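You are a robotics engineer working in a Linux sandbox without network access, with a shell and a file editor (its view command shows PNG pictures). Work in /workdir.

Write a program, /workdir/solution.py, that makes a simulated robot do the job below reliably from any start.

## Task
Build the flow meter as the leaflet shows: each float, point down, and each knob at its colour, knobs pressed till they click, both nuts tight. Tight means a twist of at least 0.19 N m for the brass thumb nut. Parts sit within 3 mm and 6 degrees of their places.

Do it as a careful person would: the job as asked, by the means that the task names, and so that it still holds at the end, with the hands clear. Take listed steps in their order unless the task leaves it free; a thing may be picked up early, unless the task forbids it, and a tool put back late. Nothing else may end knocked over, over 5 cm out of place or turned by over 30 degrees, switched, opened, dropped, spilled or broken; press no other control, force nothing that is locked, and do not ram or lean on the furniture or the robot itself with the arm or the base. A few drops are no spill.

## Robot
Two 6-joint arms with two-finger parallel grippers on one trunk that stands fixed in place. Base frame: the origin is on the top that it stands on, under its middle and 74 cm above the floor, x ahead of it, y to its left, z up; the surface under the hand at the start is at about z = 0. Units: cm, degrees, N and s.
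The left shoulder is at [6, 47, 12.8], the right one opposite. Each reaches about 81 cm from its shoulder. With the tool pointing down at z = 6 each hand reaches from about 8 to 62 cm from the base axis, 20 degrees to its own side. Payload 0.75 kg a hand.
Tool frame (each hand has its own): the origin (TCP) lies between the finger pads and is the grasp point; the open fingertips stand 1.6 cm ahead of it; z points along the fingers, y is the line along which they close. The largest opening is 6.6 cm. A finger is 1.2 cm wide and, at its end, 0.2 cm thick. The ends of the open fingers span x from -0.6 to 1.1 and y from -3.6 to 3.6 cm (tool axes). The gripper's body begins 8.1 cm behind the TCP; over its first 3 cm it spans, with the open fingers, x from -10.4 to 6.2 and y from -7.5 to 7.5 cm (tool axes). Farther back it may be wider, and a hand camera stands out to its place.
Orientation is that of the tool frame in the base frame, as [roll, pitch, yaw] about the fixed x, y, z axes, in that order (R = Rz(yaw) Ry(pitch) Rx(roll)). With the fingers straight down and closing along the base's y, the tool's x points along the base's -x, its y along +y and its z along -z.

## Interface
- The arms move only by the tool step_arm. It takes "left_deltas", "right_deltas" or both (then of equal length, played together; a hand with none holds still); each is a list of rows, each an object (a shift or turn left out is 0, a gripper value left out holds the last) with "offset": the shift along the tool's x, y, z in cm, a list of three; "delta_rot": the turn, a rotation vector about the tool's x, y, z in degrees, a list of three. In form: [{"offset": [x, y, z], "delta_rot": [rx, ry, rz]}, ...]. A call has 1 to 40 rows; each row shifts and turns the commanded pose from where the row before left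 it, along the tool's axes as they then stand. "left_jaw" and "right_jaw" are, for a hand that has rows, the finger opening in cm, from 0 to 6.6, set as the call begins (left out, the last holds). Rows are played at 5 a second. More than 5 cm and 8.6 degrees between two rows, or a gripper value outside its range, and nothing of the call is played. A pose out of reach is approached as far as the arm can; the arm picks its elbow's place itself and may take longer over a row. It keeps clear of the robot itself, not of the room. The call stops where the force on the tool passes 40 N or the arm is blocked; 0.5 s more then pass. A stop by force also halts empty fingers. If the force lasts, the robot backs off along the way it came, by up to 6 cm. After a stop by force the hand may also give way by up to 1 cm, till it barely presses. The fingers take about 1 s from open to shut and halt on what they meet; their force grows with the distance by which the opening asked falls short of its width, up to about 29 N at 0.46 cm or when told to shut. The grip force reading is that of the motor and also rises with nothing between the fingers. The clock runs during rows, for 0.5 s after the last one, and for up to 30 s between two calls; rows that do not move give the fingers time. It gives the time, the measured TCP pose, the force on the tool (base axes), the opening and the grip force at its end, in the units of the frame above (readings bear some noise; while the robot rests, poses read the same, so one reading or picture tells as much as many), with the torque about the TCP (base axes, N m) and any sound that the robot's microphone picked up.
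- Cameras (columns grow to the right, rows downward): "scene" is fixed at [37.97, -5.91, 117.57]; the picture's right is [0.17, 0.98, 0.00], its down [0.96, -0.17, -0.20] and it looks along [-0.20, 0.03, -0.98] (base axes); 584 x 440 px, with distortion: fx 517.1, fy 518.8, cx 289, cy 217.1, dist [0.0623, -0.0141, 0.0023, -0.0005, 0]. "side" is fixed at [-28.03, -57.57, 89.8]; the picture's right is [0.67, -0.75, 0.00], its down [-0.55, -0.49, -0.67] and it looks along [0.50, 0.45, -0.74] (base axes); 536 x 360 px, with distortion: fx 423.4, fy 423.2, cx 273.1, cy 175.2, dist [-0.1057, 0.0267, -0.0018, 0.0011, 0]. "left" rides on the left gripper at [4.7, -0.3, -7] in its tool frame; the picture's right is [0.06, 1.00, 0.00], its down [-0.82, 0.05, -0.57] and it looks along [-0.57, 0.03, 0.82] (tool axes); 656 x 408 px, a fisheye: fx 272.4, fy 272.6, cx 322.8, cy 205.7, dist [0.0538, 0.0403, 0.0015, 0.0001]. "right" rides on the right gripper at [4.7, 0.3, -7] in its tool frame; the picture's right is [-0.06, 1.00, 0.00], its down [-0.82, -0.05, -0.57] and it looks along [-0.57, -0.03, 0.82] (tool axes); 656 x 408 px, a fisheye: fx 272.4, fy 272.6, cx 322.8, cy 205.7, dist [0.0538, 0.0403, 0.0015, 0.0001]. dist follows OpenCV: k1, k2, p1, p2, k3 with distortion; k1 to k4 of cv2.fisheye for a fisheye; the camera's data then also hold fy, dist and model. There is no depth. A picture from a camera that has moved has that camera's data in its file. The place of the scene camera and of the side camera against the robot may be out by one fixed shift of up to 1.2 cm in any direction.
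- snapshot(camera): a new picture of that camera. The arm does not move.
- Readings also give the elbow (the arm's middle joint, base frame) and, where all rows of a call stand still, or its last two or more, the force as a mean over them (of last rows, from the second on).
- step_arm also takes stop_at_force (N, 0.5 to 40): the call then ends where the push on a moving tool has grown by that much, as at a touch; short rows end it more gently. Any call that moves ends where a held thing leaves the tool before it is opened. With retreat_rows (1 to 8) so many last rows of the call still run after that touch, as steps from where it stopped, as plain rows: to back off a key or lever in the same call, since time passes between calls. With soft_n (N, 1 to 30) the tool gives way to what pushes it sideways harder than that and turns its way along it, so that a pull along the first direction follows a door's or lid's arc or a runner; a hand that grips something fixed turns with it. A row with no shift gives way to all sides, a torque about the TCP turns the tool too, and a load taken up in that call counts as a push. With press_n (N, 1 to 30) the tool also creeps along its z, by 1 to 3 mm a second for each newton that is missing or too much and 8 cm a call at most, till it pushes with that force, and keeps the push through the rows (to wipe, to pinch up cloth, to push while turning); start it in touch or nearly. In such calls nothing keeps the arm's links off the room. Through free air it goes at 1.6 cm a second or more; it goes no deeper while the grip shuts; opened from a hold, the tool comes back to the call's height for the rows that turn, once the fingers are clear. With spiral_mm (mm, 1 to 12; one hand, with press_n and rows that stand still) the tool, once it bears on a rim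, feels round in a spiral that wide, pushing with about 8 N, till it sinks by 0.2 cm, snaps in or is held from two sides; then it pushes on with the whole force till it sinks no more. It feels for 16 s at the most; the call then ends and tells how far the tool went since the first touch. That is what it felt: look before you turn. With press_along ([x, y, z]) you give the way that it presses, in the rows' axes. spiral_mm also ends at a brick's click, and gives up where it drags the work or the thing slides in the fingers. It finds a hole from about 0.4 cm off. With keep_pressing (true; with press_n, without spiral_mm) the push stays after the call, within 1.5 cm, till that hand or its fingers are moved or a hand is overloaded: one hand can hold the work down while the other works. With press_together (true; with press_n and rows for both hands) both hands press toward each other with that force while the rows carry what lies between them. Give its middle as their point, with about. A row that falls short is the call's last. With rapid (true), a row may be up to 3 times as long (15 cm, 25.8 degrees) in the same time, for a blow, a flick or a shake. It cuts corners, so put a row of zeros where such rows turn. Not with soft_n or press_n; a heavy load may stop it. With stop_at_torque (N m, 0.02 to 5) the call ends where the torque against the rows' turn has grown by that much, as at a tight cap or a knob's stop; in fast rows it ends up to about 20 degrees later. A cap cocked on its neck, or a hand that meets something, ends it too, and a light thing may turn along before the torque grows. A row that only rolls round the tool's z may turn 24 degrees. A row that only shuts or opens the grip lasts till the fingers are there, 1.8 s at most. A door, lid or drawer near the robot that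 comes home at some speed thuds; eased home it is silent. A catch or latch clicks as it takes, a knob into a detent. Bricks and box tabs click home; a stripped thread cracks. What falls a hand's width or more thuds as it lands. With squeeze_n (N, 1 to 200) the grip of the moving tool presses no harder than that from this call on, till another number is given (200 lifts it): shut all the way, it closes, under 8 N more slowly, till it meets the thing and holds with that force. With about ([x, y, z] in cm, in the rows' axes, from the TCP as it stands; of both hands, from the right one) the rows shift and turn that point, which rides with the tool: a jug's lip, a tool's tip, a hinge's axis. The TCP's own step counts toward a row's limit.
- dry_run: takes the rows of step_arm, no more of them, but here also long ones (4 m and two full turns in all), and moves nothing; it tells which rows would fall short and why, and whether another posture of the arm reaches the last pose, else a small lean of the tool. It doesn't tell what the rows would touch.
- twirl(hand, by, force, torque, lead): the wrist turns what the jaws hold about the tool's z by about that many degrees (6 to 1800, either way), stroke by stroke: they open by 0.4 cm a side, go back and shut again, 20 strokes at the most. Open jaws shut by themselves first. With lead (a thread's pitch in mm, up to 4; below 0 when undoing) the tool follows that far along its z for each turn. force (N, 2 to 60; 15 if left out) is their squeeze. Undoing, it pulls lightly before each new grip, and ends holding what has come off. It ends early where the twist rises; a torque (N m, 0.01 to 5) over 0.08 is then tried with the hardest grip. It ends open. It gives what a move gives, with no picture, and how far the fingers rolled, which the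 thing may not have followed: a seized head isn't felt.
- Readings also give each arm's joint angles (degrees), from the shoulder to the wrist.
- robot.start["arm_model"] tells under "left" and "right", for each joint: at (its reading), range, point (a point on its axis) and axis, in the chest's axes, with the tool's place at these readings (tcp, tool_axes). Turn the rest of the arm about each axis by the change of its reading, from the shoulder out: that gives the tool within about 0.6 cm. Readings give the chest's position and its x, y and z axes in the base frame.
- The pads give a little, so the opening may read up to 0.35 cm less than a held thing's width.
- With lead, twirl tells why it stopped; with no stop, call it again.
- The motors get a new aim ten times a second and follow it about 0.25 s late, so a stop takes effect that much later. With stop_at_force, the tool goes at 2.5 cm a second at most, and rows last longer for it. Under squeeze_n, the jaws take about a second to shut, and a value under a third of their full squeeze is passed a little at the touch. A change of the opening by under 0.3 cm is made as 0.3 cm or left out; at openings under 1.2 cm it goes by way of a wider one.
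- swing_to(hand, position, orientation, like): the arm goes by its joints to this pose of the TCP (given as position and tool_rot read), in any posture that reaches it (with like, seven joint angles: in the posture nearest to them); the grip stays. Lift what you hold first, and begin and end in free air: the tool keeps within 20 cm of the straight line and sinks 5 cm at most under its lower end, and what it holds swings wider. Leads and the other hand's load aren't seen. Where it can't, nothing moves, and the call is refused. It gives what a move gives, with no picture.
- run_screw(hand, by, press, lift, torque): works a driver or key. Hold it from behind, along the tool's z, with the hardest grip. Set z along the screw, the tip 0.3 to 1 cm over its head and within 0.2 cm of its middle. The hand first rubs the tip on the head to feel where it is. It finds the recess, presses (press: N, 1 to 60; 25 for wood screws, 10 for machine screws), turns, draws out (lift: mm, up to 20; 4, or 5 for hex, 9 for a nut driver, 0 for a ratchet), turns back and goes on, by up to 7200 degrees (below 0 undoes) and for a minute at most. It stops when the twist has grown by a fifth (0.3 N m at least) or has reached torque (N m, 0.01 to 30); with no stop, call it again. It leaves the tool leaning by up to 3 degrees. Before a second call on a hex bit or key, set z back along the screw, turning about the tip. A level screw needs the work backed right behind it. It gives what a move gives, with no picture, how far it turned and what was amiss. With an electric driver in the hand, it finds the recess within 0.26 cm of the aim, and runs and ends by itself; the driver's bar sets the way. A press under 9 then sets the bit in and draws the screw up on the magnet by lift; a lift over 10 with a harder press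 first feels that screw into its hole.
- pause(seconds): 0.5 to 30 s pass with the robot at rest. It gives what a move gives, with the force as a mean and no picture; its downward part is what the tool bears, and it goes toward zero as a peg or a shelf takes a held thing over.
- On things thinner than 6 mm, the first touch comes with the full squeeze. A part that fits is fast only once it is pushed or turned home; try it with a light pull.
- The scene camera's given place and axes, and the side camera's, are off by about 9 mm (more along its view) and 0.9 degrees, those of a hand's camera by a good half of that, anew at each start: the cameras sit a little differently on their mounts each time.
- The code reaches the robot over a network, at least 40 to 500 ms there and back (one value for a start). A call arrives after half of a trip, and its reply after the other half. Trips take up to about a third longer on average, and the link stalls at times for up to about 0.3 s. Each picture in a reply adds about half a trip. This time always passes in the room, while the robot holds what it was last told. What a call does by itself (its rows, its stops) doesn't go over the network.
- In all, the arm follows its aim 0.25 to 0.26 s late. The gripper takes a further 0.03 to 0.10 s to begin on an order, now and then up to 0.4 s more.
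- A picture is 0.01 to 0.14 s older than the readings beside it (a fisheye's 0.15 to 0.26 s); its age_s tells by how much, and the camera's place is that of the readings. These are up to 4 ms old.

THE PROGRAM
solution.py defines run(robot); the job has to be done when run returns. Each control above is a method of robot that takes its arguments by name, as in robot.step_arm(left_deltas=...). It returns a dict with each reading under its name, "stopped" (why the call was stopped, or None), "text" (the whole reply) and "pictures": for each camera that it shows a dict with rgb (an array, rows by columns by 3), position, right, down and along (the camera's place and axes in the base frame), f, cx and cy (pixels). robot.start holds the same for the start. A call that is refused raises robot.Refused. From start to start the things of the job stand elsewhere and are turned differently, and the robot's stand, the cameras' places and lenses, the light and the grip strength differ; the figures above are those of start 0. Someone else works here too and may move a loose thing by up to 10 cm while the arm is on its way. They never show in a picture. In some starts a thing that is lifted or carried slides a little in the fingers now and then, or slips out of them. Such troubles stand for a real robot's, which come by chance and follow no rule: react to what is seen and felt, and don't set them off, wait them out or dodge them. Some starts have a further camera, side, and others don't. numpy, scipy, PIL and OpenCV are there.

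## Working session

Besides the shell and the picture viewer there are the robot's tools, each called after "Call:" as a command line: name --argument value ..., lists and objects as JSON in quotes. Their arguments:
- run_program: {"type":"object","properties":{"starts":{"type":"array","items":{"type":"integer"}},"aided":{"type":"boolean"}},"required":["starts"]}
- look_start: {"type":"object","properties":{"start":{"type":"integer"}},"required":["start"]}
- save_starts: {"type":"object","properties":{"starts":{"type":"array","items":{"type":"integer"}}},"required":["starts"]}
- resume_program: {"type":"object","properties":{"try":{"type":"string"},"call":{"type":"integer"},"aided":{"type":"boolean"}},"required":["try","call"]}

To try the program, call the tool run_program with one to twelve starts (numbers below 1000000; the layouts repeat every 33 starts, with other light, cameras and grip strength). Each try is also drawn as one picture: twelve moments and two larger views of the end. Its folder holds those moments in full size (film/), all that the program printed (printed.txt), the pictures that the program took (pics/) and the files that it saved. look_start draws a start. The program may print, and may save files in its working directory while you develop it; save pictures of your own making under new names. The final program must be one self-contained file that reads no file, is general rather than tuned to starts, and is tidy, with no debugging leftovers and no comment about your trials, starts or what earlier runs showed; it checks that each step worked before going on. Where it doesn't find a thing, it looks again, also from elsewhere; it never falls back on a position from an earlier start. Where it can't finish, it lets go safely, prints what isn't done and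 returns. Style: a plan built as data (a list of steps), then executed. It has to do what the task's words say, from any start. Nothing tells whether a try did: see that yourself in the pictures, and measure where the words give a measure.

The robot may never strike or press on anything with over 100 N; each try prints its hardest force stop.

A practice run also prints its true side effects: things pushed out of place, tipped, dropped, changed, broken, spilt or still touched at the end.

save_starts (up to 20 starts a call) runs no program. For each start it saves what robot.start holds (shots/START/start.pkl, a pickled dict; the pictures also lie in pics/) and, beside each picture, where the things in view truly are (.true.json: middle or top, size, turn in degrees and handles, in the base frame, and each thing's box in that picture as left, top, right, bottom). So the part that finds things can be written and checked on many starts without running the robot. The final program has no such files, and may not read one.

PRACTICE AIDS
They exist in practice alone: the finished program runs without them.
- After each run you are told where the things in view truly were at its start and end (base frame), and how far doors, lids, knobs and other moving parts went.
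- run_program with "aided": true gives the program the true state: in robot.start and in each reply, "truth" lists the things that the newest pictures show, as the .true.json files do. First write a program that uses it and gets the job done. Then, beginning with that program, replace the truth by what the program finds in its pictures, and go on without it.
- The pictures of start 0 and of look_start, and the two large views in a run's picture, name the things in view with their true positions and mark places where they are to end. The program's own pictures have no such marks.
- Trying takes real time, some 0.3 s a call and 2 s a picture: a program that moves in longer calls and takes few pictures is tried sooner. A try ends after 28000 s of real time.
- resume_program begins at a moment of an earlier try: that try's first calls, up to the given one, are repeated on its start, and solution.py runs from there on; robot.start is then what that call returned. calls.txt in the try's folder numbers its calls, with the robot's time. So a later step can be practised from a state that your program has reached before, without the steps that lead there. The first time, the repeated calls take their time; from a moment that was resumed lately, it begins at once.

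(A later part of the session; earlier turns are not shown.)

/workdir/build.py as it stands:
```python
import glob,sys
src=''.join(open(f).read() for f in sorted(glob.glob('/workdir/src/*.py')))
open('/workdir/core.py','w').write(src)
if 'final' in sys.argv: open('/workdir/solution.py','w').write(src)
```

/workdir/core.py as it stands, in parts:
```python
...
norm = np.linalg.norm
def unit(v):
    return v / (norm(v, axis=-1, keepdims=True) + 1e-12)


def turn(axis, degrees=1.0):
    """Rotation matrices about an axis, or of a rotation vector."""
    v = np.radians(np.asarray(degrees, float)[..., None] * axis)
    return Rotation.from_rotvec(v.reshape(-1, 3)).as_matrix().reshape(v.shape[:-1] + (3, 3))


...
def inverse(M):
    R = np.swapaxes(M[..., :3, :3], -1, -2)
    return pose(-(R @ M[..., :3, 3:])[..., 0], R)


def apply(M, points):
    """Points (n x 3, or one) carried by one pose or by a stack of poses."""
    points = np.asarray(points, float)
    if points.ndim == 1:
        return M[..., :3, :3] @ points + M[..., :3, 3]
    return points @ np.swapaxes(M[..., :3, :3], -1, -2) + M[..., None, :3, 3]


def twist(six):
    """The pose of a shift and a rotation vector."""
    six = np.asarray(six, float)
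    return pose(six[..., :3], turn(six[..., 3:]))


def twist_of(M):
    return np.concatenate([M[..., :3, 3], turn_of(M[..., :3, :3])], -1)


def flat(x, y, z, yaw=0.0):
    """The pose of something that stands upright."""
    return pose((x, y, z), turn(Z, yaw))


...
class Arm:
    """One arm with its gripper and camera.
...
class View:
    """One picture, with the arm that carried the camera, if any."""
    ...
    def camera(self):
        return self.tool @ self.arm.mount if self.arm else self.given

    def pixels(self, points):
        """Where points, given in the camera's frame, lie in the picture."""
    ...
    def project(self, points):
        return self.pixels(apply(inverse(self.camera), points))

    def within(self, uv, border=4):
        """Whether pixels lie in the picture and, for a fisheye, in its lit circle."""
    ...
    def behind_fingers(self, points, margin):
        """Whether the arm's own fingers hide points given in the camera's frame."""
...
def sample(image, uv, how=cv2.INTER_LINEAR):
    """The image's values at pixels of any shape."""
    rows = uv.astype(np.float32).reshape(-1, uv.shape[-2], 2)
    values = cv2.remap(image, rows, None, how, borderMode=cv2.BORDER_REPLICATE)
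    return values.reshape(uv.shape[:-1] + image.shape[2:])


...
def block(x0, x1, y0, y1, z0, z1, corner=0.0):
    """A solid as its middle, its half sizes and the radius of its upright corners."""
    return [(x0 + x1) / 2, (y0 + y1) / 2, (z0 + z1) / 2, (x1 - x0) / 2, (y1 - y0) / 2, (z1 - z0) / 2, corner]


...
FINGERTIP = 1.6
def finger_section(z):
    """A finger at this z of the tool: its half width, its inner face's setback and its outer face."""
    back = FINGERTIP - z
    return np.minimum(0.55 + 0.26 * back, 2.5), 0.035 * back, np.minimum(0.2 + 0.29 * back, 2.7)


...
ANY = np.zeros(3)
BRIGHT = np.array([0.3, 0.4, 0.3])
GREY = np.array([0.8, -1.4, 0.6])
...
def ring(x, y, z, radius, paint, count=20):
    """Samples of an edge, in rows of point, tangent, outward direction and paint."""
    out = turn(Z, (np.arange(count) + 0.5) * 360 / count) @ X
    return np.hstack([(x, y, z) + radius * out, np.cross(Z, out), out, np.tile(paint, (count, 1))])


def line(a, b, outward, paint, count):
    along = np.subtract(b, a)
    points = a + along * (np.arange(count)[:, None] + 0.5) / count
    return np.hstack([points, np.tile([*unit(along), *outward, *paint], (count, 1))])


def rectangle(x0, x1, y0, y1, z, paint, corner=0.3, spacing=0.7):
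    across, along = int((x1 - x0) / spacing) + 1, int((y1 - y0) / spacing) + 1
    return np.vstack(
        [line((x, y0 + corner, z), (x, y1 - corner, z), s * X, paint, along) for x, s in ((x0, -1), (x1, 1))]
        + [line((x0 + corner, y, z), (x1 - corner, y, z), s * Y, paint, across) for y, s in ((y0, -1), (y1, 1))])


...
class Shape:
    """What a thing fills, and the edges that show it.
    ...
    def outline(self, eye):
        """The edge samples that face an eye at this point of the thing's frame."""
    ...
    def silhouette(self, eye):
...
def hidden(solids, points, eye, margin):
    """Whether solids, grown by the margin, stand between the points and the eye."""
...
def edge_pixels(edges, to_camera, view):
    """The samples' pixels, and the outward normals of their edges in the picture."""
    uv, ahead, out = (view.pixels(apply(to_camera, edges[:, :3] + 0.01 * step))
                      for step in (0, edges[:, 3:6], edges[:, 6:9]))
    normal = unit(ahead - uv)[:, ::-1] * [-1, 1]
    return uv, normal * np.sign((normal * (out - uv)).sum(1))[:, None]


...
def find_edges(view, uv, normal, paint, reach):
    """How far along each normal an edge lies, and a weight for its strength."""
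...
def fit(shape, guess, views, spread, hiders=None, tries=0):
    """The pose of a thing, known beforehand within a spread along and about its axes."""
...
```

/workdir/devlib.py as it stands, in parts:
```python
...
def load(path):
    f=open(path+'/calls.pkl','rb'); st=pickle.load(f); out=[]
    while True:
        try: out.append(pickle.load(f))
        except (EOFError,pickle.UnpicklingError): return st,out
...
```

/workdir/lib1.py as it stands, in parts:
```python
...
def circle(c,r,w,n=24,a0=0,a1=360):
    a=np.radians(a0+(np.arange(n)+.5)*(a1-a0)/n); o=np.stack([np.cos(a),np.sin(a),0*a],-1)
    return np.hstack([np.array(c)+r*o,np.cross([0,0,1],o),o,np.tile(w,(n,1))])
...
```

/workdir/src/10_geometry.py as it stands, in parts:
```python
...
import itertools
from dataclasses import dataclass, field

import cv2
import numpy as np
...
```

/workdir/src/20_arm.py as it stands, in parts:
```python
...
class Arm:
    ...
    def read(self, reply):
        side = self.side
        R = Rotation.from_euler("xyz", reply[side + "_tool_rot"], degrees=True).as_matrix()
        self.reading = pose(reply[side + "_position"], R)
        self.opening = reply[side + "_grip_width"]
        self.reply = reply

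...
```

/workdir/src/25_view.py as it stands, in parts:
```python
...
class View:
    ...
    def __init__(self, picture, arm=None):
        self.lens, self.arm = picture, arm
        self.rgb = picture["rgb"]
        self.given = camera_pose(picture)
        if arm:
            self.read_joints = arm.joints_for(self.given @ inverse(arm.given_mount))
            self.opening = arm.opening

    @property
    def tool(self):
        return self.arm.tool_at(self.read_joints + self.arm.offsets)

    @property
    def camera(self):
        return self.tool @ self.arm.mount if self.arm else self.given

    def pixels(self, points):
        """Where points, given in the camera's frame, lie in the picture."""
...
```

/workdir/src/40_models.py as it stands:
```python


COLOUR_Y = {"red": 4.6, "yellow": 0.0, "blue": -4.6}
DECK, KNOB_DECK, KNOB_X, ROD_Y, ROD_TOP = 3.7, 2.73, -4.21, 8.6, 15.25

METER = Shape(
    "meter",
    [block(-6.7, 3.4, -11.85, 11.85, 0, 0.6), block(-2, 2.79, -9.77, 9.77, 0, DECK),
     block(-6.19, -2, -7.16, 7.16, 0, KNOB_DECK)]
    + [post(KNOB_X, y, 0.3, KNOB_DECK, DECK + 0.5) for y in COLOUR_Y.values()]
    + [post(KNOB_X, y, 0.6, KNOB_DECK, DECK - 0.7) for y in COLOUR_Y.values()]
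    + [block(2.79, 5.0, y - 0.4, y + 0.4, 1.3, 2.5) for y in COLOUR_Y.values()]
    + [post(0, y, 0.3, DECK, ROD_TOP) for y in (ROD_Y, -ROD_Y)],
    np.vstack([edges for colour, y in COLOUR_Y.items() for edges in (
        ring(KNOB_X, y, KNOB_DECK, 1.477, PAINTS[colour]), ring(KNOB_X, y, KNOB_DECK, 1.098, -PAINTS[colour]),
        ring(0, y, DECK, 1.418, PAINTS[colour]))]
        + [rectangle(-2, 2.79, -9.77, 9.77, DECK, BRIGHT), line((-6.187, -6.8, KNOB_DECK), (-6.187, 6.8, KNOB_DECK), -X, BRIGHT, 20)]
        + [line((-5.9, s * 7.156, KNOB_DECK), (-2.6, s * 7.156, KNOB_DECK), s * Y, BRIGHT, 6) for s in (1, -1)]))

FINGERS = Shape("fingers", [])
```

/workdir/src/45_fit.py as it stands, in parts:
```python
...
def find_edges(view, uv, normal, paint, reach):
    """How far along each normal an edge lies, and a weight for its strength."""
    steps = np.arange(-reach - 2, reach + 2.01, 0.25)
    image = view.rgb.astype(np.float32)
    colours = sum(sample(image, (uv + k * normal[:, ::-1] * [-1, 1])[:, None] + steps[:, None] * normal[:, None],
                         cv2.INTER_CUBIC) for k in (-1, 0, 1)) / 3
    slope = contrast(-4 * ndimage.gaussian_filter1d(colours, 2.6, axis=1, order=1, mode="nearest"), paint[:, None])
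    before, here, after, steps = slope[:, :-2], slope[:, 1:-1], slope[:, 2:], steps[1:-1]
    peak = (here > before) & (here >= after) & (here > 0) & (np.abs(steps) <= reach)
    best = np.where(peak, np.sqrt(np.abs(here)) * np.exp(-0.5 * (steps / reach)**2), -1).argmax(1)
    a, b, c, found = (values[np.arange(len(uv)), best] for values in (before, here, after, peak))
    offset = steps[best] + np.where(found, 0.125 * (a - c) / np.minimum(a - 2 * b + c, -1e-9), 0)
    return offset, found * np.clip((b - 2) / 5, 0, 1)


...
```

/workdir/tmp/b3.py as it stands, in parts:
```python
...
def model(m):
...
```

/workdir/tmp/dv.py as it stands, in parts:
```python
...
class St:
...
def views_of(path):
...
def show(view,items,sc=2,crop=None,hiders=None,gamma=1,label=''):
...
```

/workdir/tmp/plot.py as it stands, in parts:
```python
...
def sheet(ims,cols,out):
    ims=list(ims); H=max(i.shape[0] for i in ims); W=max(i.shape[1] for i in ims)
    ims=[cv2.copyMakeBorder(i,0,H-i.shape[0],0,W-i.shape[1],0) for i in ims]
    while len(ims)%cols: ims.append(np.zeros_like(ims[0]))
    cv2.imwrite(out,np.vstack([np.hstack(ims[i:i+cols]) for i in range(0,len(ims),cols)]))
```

View /workdir/tmp/a.png

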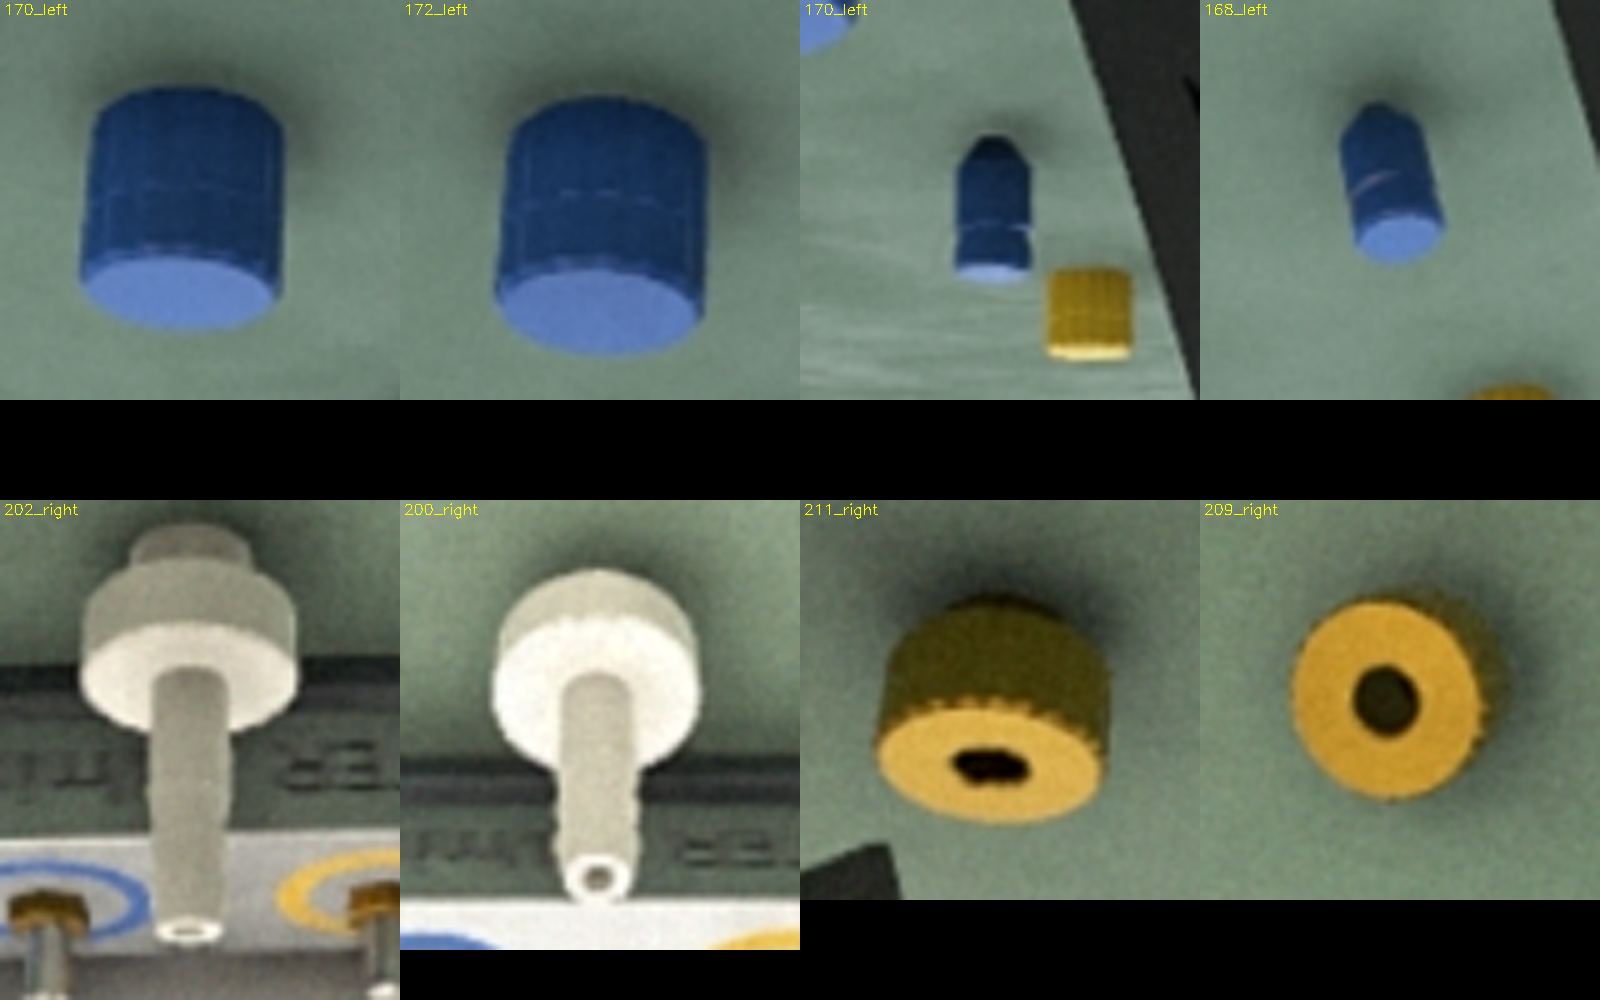

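```bash
cd /workdir && cat >> src/40_models.py <<'EOF'

RACK_TOP = 2.5
TUBE_Y = (5.5, 0.0, -5.5)
TUBE_RACK = Shape(
    "tube rack", [block(-7.7, 2.3, -8.25, 8.25, 0, RACK_TOP, 0.6)],
    np.vstack([rectangle(-7.7, 2.3, -8.25, 8.25, RACK_TOP, GREY + BRIGHT, 0.7)] + [ring(-5.7, y, RACK_TOP, 0.7, -BRIGHT, 12) for y in TUBE_Y]))
SLEEVE_RACK = Shape(
    "sleeve rack", [block(-5, 5, -10.4, 10.4, 0, RACK_TOP, 0.6)],
    np.vstack([rectangle(-5, 5, -10.4, 10.4, RACK_TOP, GREY + BRIGHT, 0.7)] + [ring(-3.2, y, RACK_TOP, 0.74, -BRIGHT, 14) for y in (4.4, 0, -4.4)]))
EOF
cat > src/50_search.py <<'EOF'


# ---------------------------------------------------------------- searching the table

CELL = 0.3
CELL_X, CELL_Y = np.arange(-8, 58, CELL), np.arange(-64, 64, CELL)
HUES = {"red": (0.9, -0.12), "yellow": (0.18, -1.05), "blue": (-0.47, 0.51)}


def table_cells(z, stride=1):
    return np.stack(np.meshgrid(CELL_X[::stride], CELL_Y[::stride], [z], indexing="ij"), -1)[:, :, 0]


def sight_mask(view):
    """The pixels that show the room rather than the arm's own fingers."""
    height, width = view.rgb.shape[:2]
    mask = np.uint8(view.within(np.stack(np.meshgrid(np.arange(width), np.arange(height)), -1)))
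    if view.arm:
        levels = np.arange(FINGERTIP + 0.15, -7.5, -0.35)
        half, inner, outer = finger_section(levels)
        for side in (1, -1):
            corners = [np.stack([x * (half + 0.15), side * (view.opening / 2 + y), levels], -1)
                       for x in (-1, 0, 1) for y in (inner - 0.15, outer + 0.25)]
            uv = view.pixels(apply(inverse(view.arm.mount), np.stack(corners, 1)))
            for a, b in zip(uv, uv[1:]):
                cv2.fillConvexPoly(mask, cv2.convexHull(np.vstack([a, b]).astype(np.int32)), 0)
    return mask


def tints(view):
    """Maps from 0 to 1 of how red, yellow, blue, light and dark the pixels are, judged against the mat."""
    logs = np.log(cv2.GaussianBlur(view.rgb.astype(np.float32), (0, 0), 0.6) + 4)
    colours = np.dstack([logs[..., 0] - logs[..., 1], logs[..., 2] - logs[..., 1], logs[..., 1]])
    mask = sight_mask(view)
    uv = view.project(table_cells(0, 4))
    mat = sample(colours, uv)[(sample(mask, uv, cv2.INTER_NEAREST) > 0) & view.within(uv)]
    mat = mat[mat[:, 2] > np.percentile(mat[:, 2], 15)]
    green = -mat[:, 0] - mat[:, 1]
    a, b, light = np.moveaxis(colours - np.median(mat[green > np.percentile(green, 55)], 0), -1, 0)
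    maps = {}
    for colour, (u, v) in HUES.items():
        along, across = (a - 0.17) * u + (b - 0.12) * v, np.abs((a - 0.17) * v - (b - 0.12) * u)
        maps[colour] = np.clip((along - across) / (u * u + v * v) / 0.35, 0, 1) * (light > -1.7)
    plain = np.clip(2.2 - np.hypot(a - 0.19, b - 0.06) / 0.09, 0, 1) * np.clip((a + 0.5 * b) / 0.1 - 0.5, 0, 1)
    maps["light"] = plain * np.clip((light + 0.45) / 0.25, 0, 1)
    maps["dark"] = np.clip((-light - 0.3) / 0.2, 0, 1) * np.clip(3 - np.hypot(a - 0.17, b - 0.12) / 0.08, 0, 1)
    return maps, mask


class Plan:
    """The tints of several pictures, laid over each other on level planes."""

    def __init__(self, views):
        self.views, self.layers = views, {}
        self.tints = [tints(view) for view in views]

    def layer(self, tint, z):
        if (tint, z) not in self.layers:
            total, weights = 0.0, 1e-3
            for view, (maps, mask) in zip(self.views, self.tints):
                points = apply(inverse(view.camera), table_cells(z))
                uv = view.pixels(points)
                weight = sample(mask, uv, cv2.INTER_NEAREST) * (view.camera[2, 3] / norm(points, axis=-1))**4
                total, weights = total + weight * sample(maps[tint].astype(np.float32), uv), weights + weight
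            self.layers[tint, z] = (total / weights).astype(np.float32)
        return self.layers[tint, z]

    def best_place(self, marks, yaws):
        """The score and pose at which marks (a map, x, y and a weight each) sum highest."""
        best, pad = (-np.inf, None), 90
        padded = {id(layer): np.pad(layer, pad) for layer, *_ in marks}
        for yaw in yaws:
            R = turn(Z, yaw)[:2, :2]
            total = np.zeros((len(CELL_X), len(CELL_Y)), np.float32)
            for layer, x, y, weight in marks:
                i, j = np.rint(R @ (x, y) / CELL).astype(int) + pad
                total += np.float32(weight) * padded[id(layer)][i:i + len(CELL_X), j:j + len(CELL_Y)]
            i, j = np.unravel_index(total.argmax(), total.shape)
            if total[i, j] > best[0]:
                best = float(total[i, j]), flat(CELL_X[i], CELL_Y[j], 0, yaw)
        return best

    def meter(self):
        """Finds the meter by its six coloured rings."""
        r = CELL * np.hypot(*np.mgrid[-8:9, -8:9])
        band, around = np.exp(-((r - 1.3) / 0.25)**2), (r > 1.9) & (r < 2.3)
        kernel = band / band.sum() - around / around.sum()
        marks = [(np.sqrt(np.clip(cv2.filter2D(self.layer(colour, z), -1, kernel), 0, 0.5)), x, y, 1 / 4.2)
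                 for colour, y in COLOUR_Y.items() for x, z in ((0, DECK), (KNOB_X, KNOB_DECK))]
        return self.best_place(marks, np.arange(-180, 180, 3))

    def slab(self, shape, tint, yaws):
        """Finds a rack or the bar by its flat top."""
        x, y, _, half_x, half_y = shape.solids[0][:5]
        top = cv2.GaussianBlur(self.layer(tint, shape.height), (0, 0), 1.5)
        rim = rectangle(x - half_x, x + half_x, y - half_y, y + half_y, 0, ANY, spacing=2.8)
        marks = [(top, *(edge[:2] + out * edge[6:8]), weight / len(rim))
                 for edge in rim for out, weight in ((-0.8, 1.0), (1.0, -0.6))]
        return self.best_place(marks, yaws)
EOF
python3 build.py; cat > tmp/c2.py <<'EOF'
from dv import *
out={}
for s in (0,3,4,13,23,28):
    st,A,V=views_of(f'runs/010_start{s}'); a=A['left']; obs=[]; t=time.time()
    for i,v in enumerate(V[8:]):
        sc,M=Plan([v]).meter()
        f=fit(METER,M,[v],(.4,.4,1.2,2.5,2.5,2),tries=1500); print(f'{sc:.2f}/{f.support:.2f}/{f.count:.0f}',end=' ')
        if f.support>.45: obs.append((8+i,inverse(v.camera)@f.pose,f.information))
    print(time.time()-t); out[s]=obs
pickle.dump(out,open('tmp/c2.pkl','wb'))
v=V[9]; P=Plan([v]); m,k=P.tints[0]
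sheet([show(v,[(METER,v.camera@obs[1][1])],1)]+[cv2.cvtColor(np.uint8(40+215*x*k-40*(1-k)),cv2.COLOR_GRAY2BGR) for x in m.values()],3,'tmp/a.png')
EOF
python3 tmp/c2.py
```

```text
0.96/0.94/256 0.99/0.94/264 0.98/0.92/256 0.99/0.96/269 0.94/0.91/251 1.00/0.82/209 1.00/0.83/228 0.96/0.96/270 3.328874111175537
0.89/0.89/244 0.95/0.86/241 0.95/0.90/252 0.92/0.91/256 0.93/0.92/258 0.91/0.86/227 0.96/0.81/221 0.87/0.92/256 2.856443405151367
1.00/0.93/245 0.99/0.97/269 0.99/0.95/265 0.99/0.93/262 0.98/0.83/218 0.99/0.95/265 0.98/0.85/233 0.99/0.96/257 2.410048723220825
0.85/0.84/236 0.97/0.81/220 0.99/0.90/250 1.00/0.92/258 1.00/0.92/244 0.89/0.84/234 0.60/0.77/212 0.82/0.78/217 2.588019371032715
0.94/0.94/211 1.01/0.93/241 0.97/0.86/235 1.00/0.90/250 1.01/0.83/228 1.00/0.86/238 1.01/0.82/215 0.97/0.97/247 2.48258376121521
0.95/0.91/244 0.97/0.90/252 0.95/0.81/226 0.96/0.94/263 0.98/0.82/219 0.94/0.87/240 0.95/0.78/215 0.98/0.93/255 2.7395851612091064
```

View /workdir/tmp/a.png

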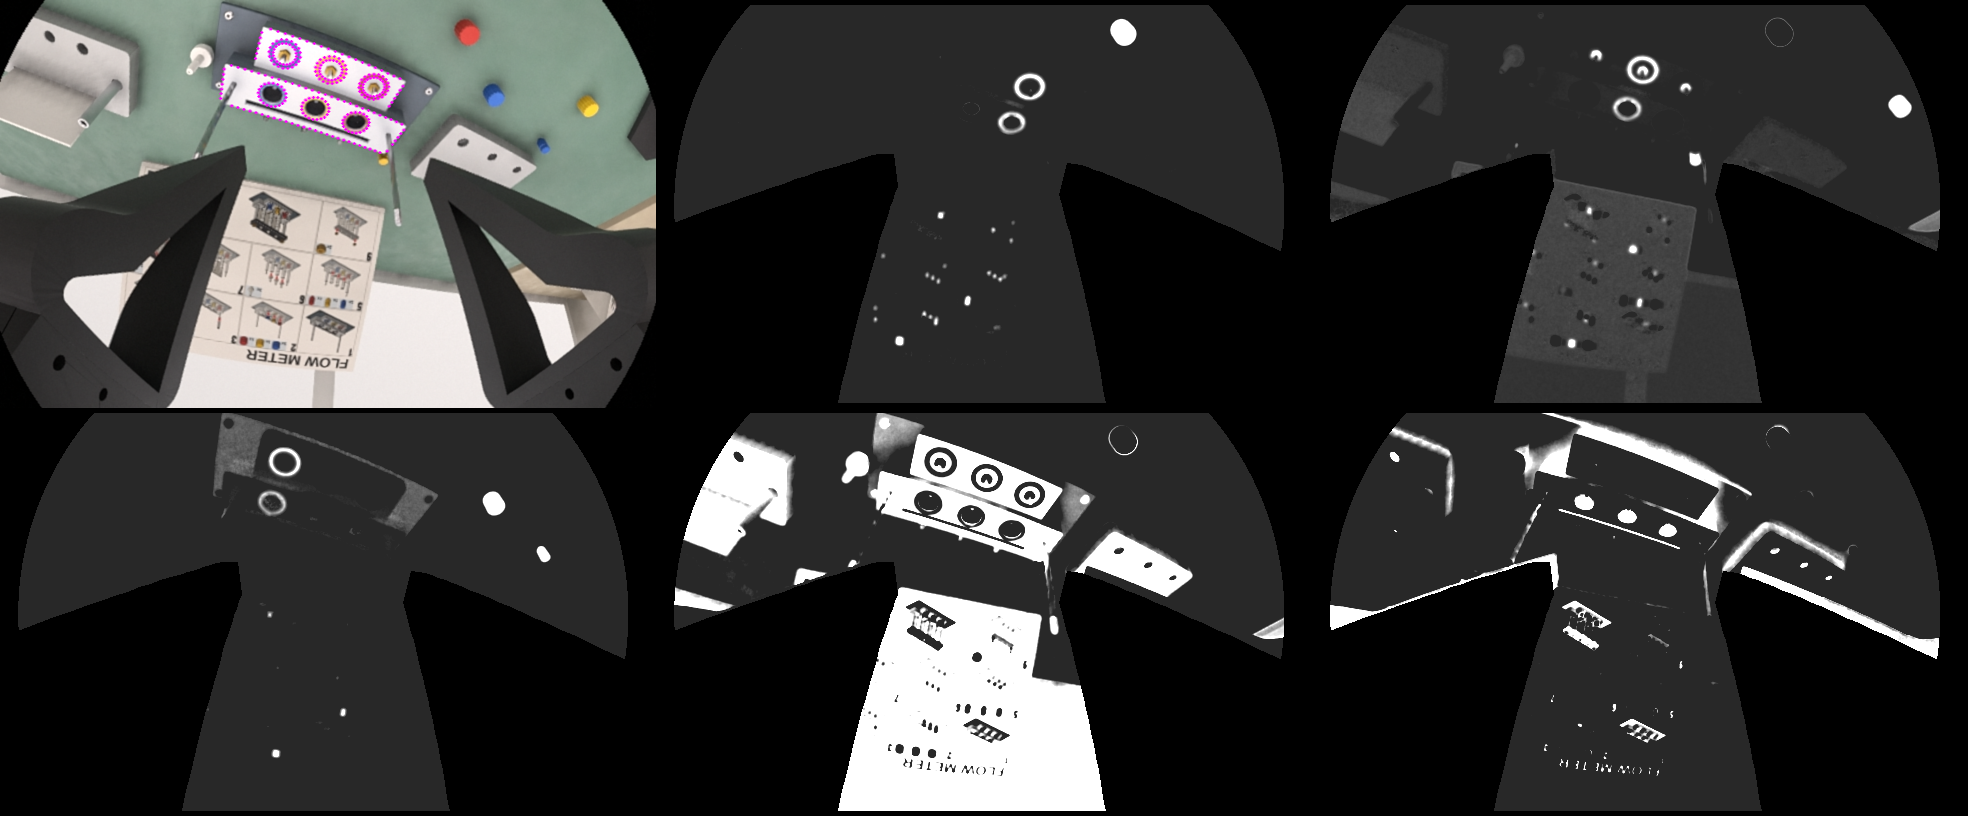

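```bash
cd /workdir && cat >> tmp/dv.py <<'EOF'
def shape_fit(model,p,obs,sp,rounds=4,reaches=(4,2.5,1.6,1.6,1.6,1.6,1.6,1.6),own=True,verbose=True):
    """obs: list of groups [prior pose, spread, pose, [(view, world->cam matrix)...]]; model(p,view)->Shape"""
    p=np.array(p,float); p0=p.copy(); n=len(p)
    for rd in range(rounds):
        H=np.diag(1/np.square(sp)); g=H@(p0-p); keep=[]; rs=[]; ws=[]
        for o in obs:
            JJ=[];rr=[];ww=[]
            for v,C in o[3]:
                tc=C@o[2]; eye=inverse(tc)[:3,3]
                def ed(q):
                    s=model(q,v); return s.edges if s.profile is None else np.vstack([s.edges,s.silhouette(eye)])
                E=ed(p); vis=model(p,v).outline(eye); m=(np.abs(E[:,None,:3]-vis[None,:,:3]).sum(-1)<1e-9).any(1)
                P=apply(tc,E[:,:3]); m&=v.within(v.pixels(P))&(P[:,2]>0)
                if own: m&=~v.behind_fingers(P,0.08)
                if len(o)>4 and o[4] is not None: m&=~hidden(o[4],apply(o[2],E[:,:3]),inverse(C)[:3,3],0.05)
                if m.sum()<5: continue
                e=E[m]; uv,nm=edge_pixels(e,tc,v); off,stg=find_edges(v,uv,nm,e[:,9:],reaches[rd])
                sl=1e3*((v.pixels(apply(tc,e[:,None,:3]+1e-3*np.eye(3)))-uv[:,None])*nm[:,None]).sum(-1)
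                Jp=[]
                for i in range(n):
                    E2=ed(p+1e-5*np.eye(n)[i]); Jp.append(((E2[m,:3]-e[:,:3])*sl).sum(1)/1e-5 if len(E2)==len(E) else np.zeros(len(e)))
                JJ.append(np.c_[sl,np.radians(np.cross(e[:,:3],sl)),np.array(Jp).T]); rr.append(off); ww.append(stg/(1+(off/(.5*reaches[rd]))**2)**2)
            if not JJ: continue
            J=np.vstack(JJ); r=np.concatenate(rr); w=np.concatenate(ww); rs.append(r); ws.append(w); N=J.T@(J*w[:,None]); b=J.T@(w*r)
            Pr=np.diag(1/np.square(np.maximum(o[1],1e-4))); A=N[:6,:6]+Pr; bb=b[:6]-Pr@twist_of(inverse(o[0])@o[2]); B=N[:6,6:]
            H=H+N[6:,6:]-B.T@np.linalg.solve(A,B); g=g+b[6:]-B.T@np.linalg.solve(A,bb); keep.append((o,A,B,bb))
        d=np.linalg.solve(H,g); p=p+d
        for o,A,B,bb in keep: o[2]=o[2]@twist(np.linalg.solve(A,bb-B@d))
        r=np.concatenate(rs); w=np.concatenate(ws)
    if verbose: print('rms',np.sqrt((w*r*r).sum()/w.sum()).round(3),'support',w.mean().round(2),'\np ',p.round(3).tolist(),'\nsd',(.3*np.sqrt(np.diag(np.linalg.inv(H)))).round(3).tolist())
    return p
def old_views(path):
    st,log=pickle.load(open(path+'/log.pkl','rb')); A={h:Arm(St(st),h) for h in('left','right')}; V=[]
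    for l in log:
        if l[0]=='pic': A[l[1]].read(l[3]); V.append(View(l[2],A[l[1]]))
    return st,A,V
EOF
cat > tmp/fg.py <<'EOF'
from dv import *
def fingers(p,v):
    z,x1,y1,x2,y2,x3,y3,ax,ay,cx,cy=p; w=v.opening/2; E=[]
    for s in(1,-1):
        m=np.array([1,s,1]); f=lambda x,y,z_:np.array([x,w+y,z_])*m
        E+=[line(f(x1-.12,y1,z),f(x2+.12,y2,z),unit(np.array([0,-1.,.3]))*m,-BRIGHT,6),
            line(f(x3+ax*.3,y3+ay*.3,z-.3),f(x3+ax*3.3,y3+ay*3.3,z-3.3),unit(np.array([1,.3,.3]))*m,-BRIGHT,16),
            line(f(x2-cx*.3,y2+cy*.3,z-.3),f(x2-cx*5,y2+cy*5,z-5),unit(np.array([-.3,-1,0]))*m,-BRIGHT,16)]
    return Shape('f',[],np.vstack(E))
if __name__=='__main__':
  st,A,V=old_views('runs/006_start0'); print([v.opening for v in V[:14]])
  V6=pickle.load(open('tmp/v6.pkl','rb')); obs=[]
  p=[1.6,.5,0,-.5,0,.5,.12,.25,.27,.27,.04]
  for k in(0,7):
    M=inverse(V6[k][2]); obs.append([M,[.1,.1,.2,.2,.2,.3],M,[(v,np.eye(4)) for v in V[k:k+7] if v.opening>.5]]); print(twist_of(inverse(A[V[k].arm.side].given_mount)@V6[k][2]))
  p=shape_fit(fingers,p,obs,[.2]*11,8,(12,9,6,4,3,2,1.6,1.6),own=False)
  ims=[]
  for o in obs:
    print(twist_of(inverse(o[0])@o[2]),twist_of(inverse(o[2]))[:3],o[3][0][0].arm.given_mount[:3,3])
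    for v,_ in o[3][:5:2]:
        im=cv2.resize(np.uint8(255*(v.rgb[:,:,::-1]/255)**.6),None,fx=1.5,fy=1.5)
        for u in v.pixels(apply(o[2],fingers(p,v).edges[:,:3])): cv2.circle(im,tuple(np.round(((u+.5)*1.5-.5)*8).astype(int)),10,(255,0,255),-1,cv2.LINE_AA,3)
        ims.append(im[180:560,200:780])
  sheet(ims,3,'tmp/a.png')
EOF
python3 tmp/fg.py
```

```text
[6.6, 5.0, 3.5, 2.0, 1.0, 0.0, 6.57, 6.6, 5.0, 3.5, 2.0, 1.0, 0.0, 6.56]
[-0.2  -0.07  0.41  0.18  0.37  0.19]
[-0.13  0.18 -0.06 -0.2   0.05 -0.02]
rms 0.274 support 0.57 
p  [1.473, 0.5, -0.012, -0.248, -0.008, 0.717, 0.247, 0.222, 0.365, 0.376, 0.106] 
sd [0.035, 0.06, 0.003, 0.02, 0.002, 0.02, 0.019, 0.005, 0.013, 0.003, 0.001]
[ 0.03 -0.04  0.11  0.17  0.08 -0.09] [ 4.51 -0.49 -6.68] [ 4.72 -0.33 -6.95]
[ 0.08 -0.02 -0.23  0.02 -0.07 -0.06] [ 4.62  0.09 -6.82] [ 4.81  0.2  -6.89]
```

View /workdir/tmp/a.png

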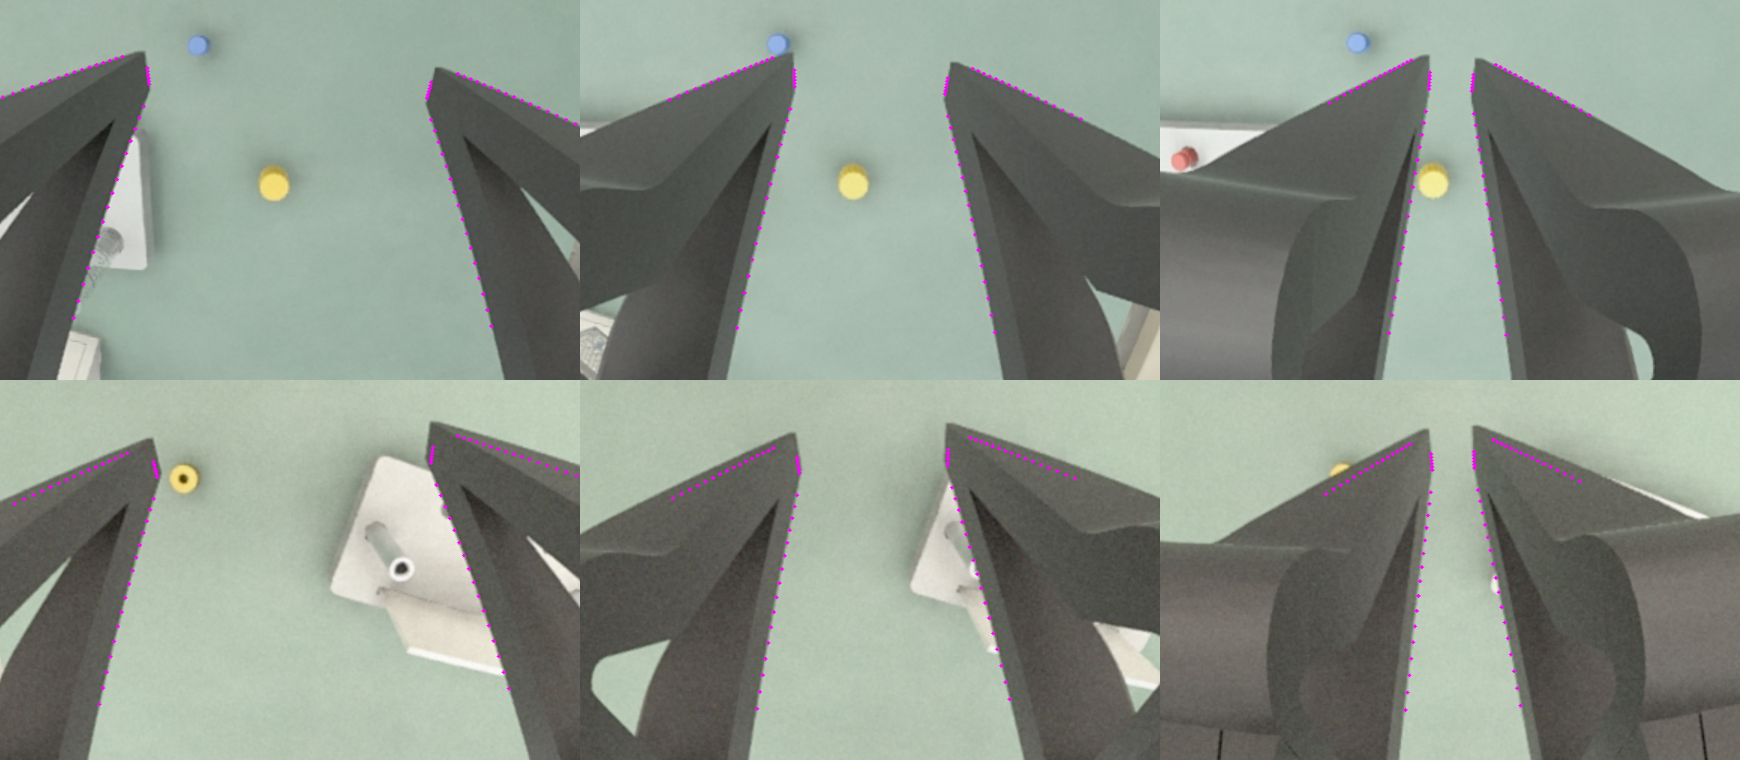

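```bash
cd /workdir && python3 - <<'EOF'
s=open('src/25_view.py').read()
s=s.replace('''    @property
    def tool(self):''','''    @cached_property
    def grain(self):
        """The covariance of the colours' slope from pixel to pixel where the picture is plain."""
        image = cv2.blur(cv2.GaussianBlur(self.rgb.astype(np.float32), (0, 0), 0.65), (1, 3))
        slopes = np.gradient(image, axis=1)[::3, ::3][self.rgb[::3, ::3, 1] > 60]
        size = norm(slopes, axis=1)
        return np.cov(slopes[size < 2.5 * np.median(size)].T)

    @property
    def tool(self):''')
open('src/25_view.py','w').write(s)
s=open('src/45_fit.py').read()
s=s.replace('''    return offset, found * np.clip((b - 2) / 5, 0, 1)
''','''    grain = np.sqrt(np.where(paint.any(1), (paint @ view.grain * paint).sum(1), 0.36 * view.grain.trace()))
    return offset, found * np.clip((b - 2 * grain - 0.7) / (3 * grain + 2), 0, 1)
''')
open('src/45_fit.py','w').write(s)
s=open('src/10_geometry.py').read()
s=s.replace("from dataclasses import dataclass, field\n","from dataclasses import dataclass, field\nfrom functools import cached_property\n")
open('src/10_geometry.py','w').write(s)
EOF
python3 build.py; cat > tmp/fg2.py <<'EOF'
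from fg import *
st,A,V=old_views('runs/006_start0'); obs=[]
p=[1.5,.7,0,-.25,0,.72,.2,.22,.36,.37,.1]
G=[[v for v in V[k:k+7] if v.opening>.5] for k in(0,7)]+[views_of(f'runs/010_start{s}')[2][:8] for s in(3,4,13,23,28)]
for g in G:
    v=g[0]; core.FINGERS=sh=fingers(p,v); f=fit(sh,v.tool,[v],[.3,.3,.3,.6,.6,.6],tries=3000); print(round(f.support,2),np.sqrt(np.diag(v.grain)),end='; ')
    M=inverse(v.arm.given_mount); obs.append([M,[.3,.3,.3,.5,.5,.5],inverse(v.camera)@f.pose,[(v,np.eye(4)) for v in g]])
p=shape_fit(fingers,p,obs,[.01]+[.2]*10,8,(6,4,3,3,2,2,1.6,1.6),own=False)
ims=[]
for o in obs:
    print(twist_of(inverse(o[0])@o[2]),twist_of(inverse(o[2]))[:3],o[3][0][0].arm.given_mount[:3,3])
for o in obs[:2]:
    for v,_ in o[3][:5:2]:
        im=cv2.resize(np.uint8(255*(v.rgb[:,:,::-1]/255)**.6),None,fx=1.5,fy=1.5)
        for u in v.pixels(apply(o[2],fingers(p,v).edges[:,:3])): cv2.circle(im,tuple(np.round(((u+.5)*1.5-.5)*8).astype(int)),10,(255,0,255),-1,cv2.LINE_AA,3)
        ims.append(im[180:500,200:780])
sheet(ims,3,'tmp/a.png')
EOF
python3 tmp/fg2.py
```

```text
0.94 [0.51 0.52 0.5 ]; 0.93 [0.95 0.94 0.93]; 0.69 [0.44 0.43 0.44]; 0.88 [0.33 0.32 0.32]; 0.94 [0.66 0.65 0.66]; 0.92 [0.46 0.45 0.46]; 0.94 [0.36 0.35 0.34]; rms 0.127 support 0.92 
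p  [1.5, 0.7, -0.007, -0.108, -0.01, 0.864, 0.233, 0.206, 0.416, 0.365, 0.102] 
sd [0.003, 0.06, 0.002, 0.027, 0.002, 0.027, 0.012, 0.002, 0.006, 0.002, 0.001]
[ 0.06  0.09 -0.31  0.51 -0.12 -0.08] [ 4.65 -0.47 -6.65] [ 4.72 -0.33 -6.95]
[ 0.13  0.1   0.29 -0.01  0.13 -0.39] [ 4.7   0.14 -7.18] [ 4.81  0.2  -6.89]
[-0.15 -0.88 -0.27 -0.15  0.09 -1.63] [ 4.86  0.82 -6.65] [ 4.71 -0.22 -6.93]
[ 0.39  0.38 -0.48 -0.12 -0.28  0.79] [ 4.32 -0.68 -6.49] [ 4.75 -0.25 -6.94]
[ 0.13  0.41  0.2  -0.19  0.07  0.21] [ 4.56 -0.66 -7.15] [ 4.69 -0.26 -6.96]
[-0.08  0.3   0.21 -0.08 -0.05  0.82] [ 4.77 -0.59 -7.17] [ 4.7  -0.23 -6.96]
[0.16 0.45 0.15 0.14 0.22 0.36] [ 4.58 -0.82 -7.1 ] [ 4.72 -0.33 -6.97]
```

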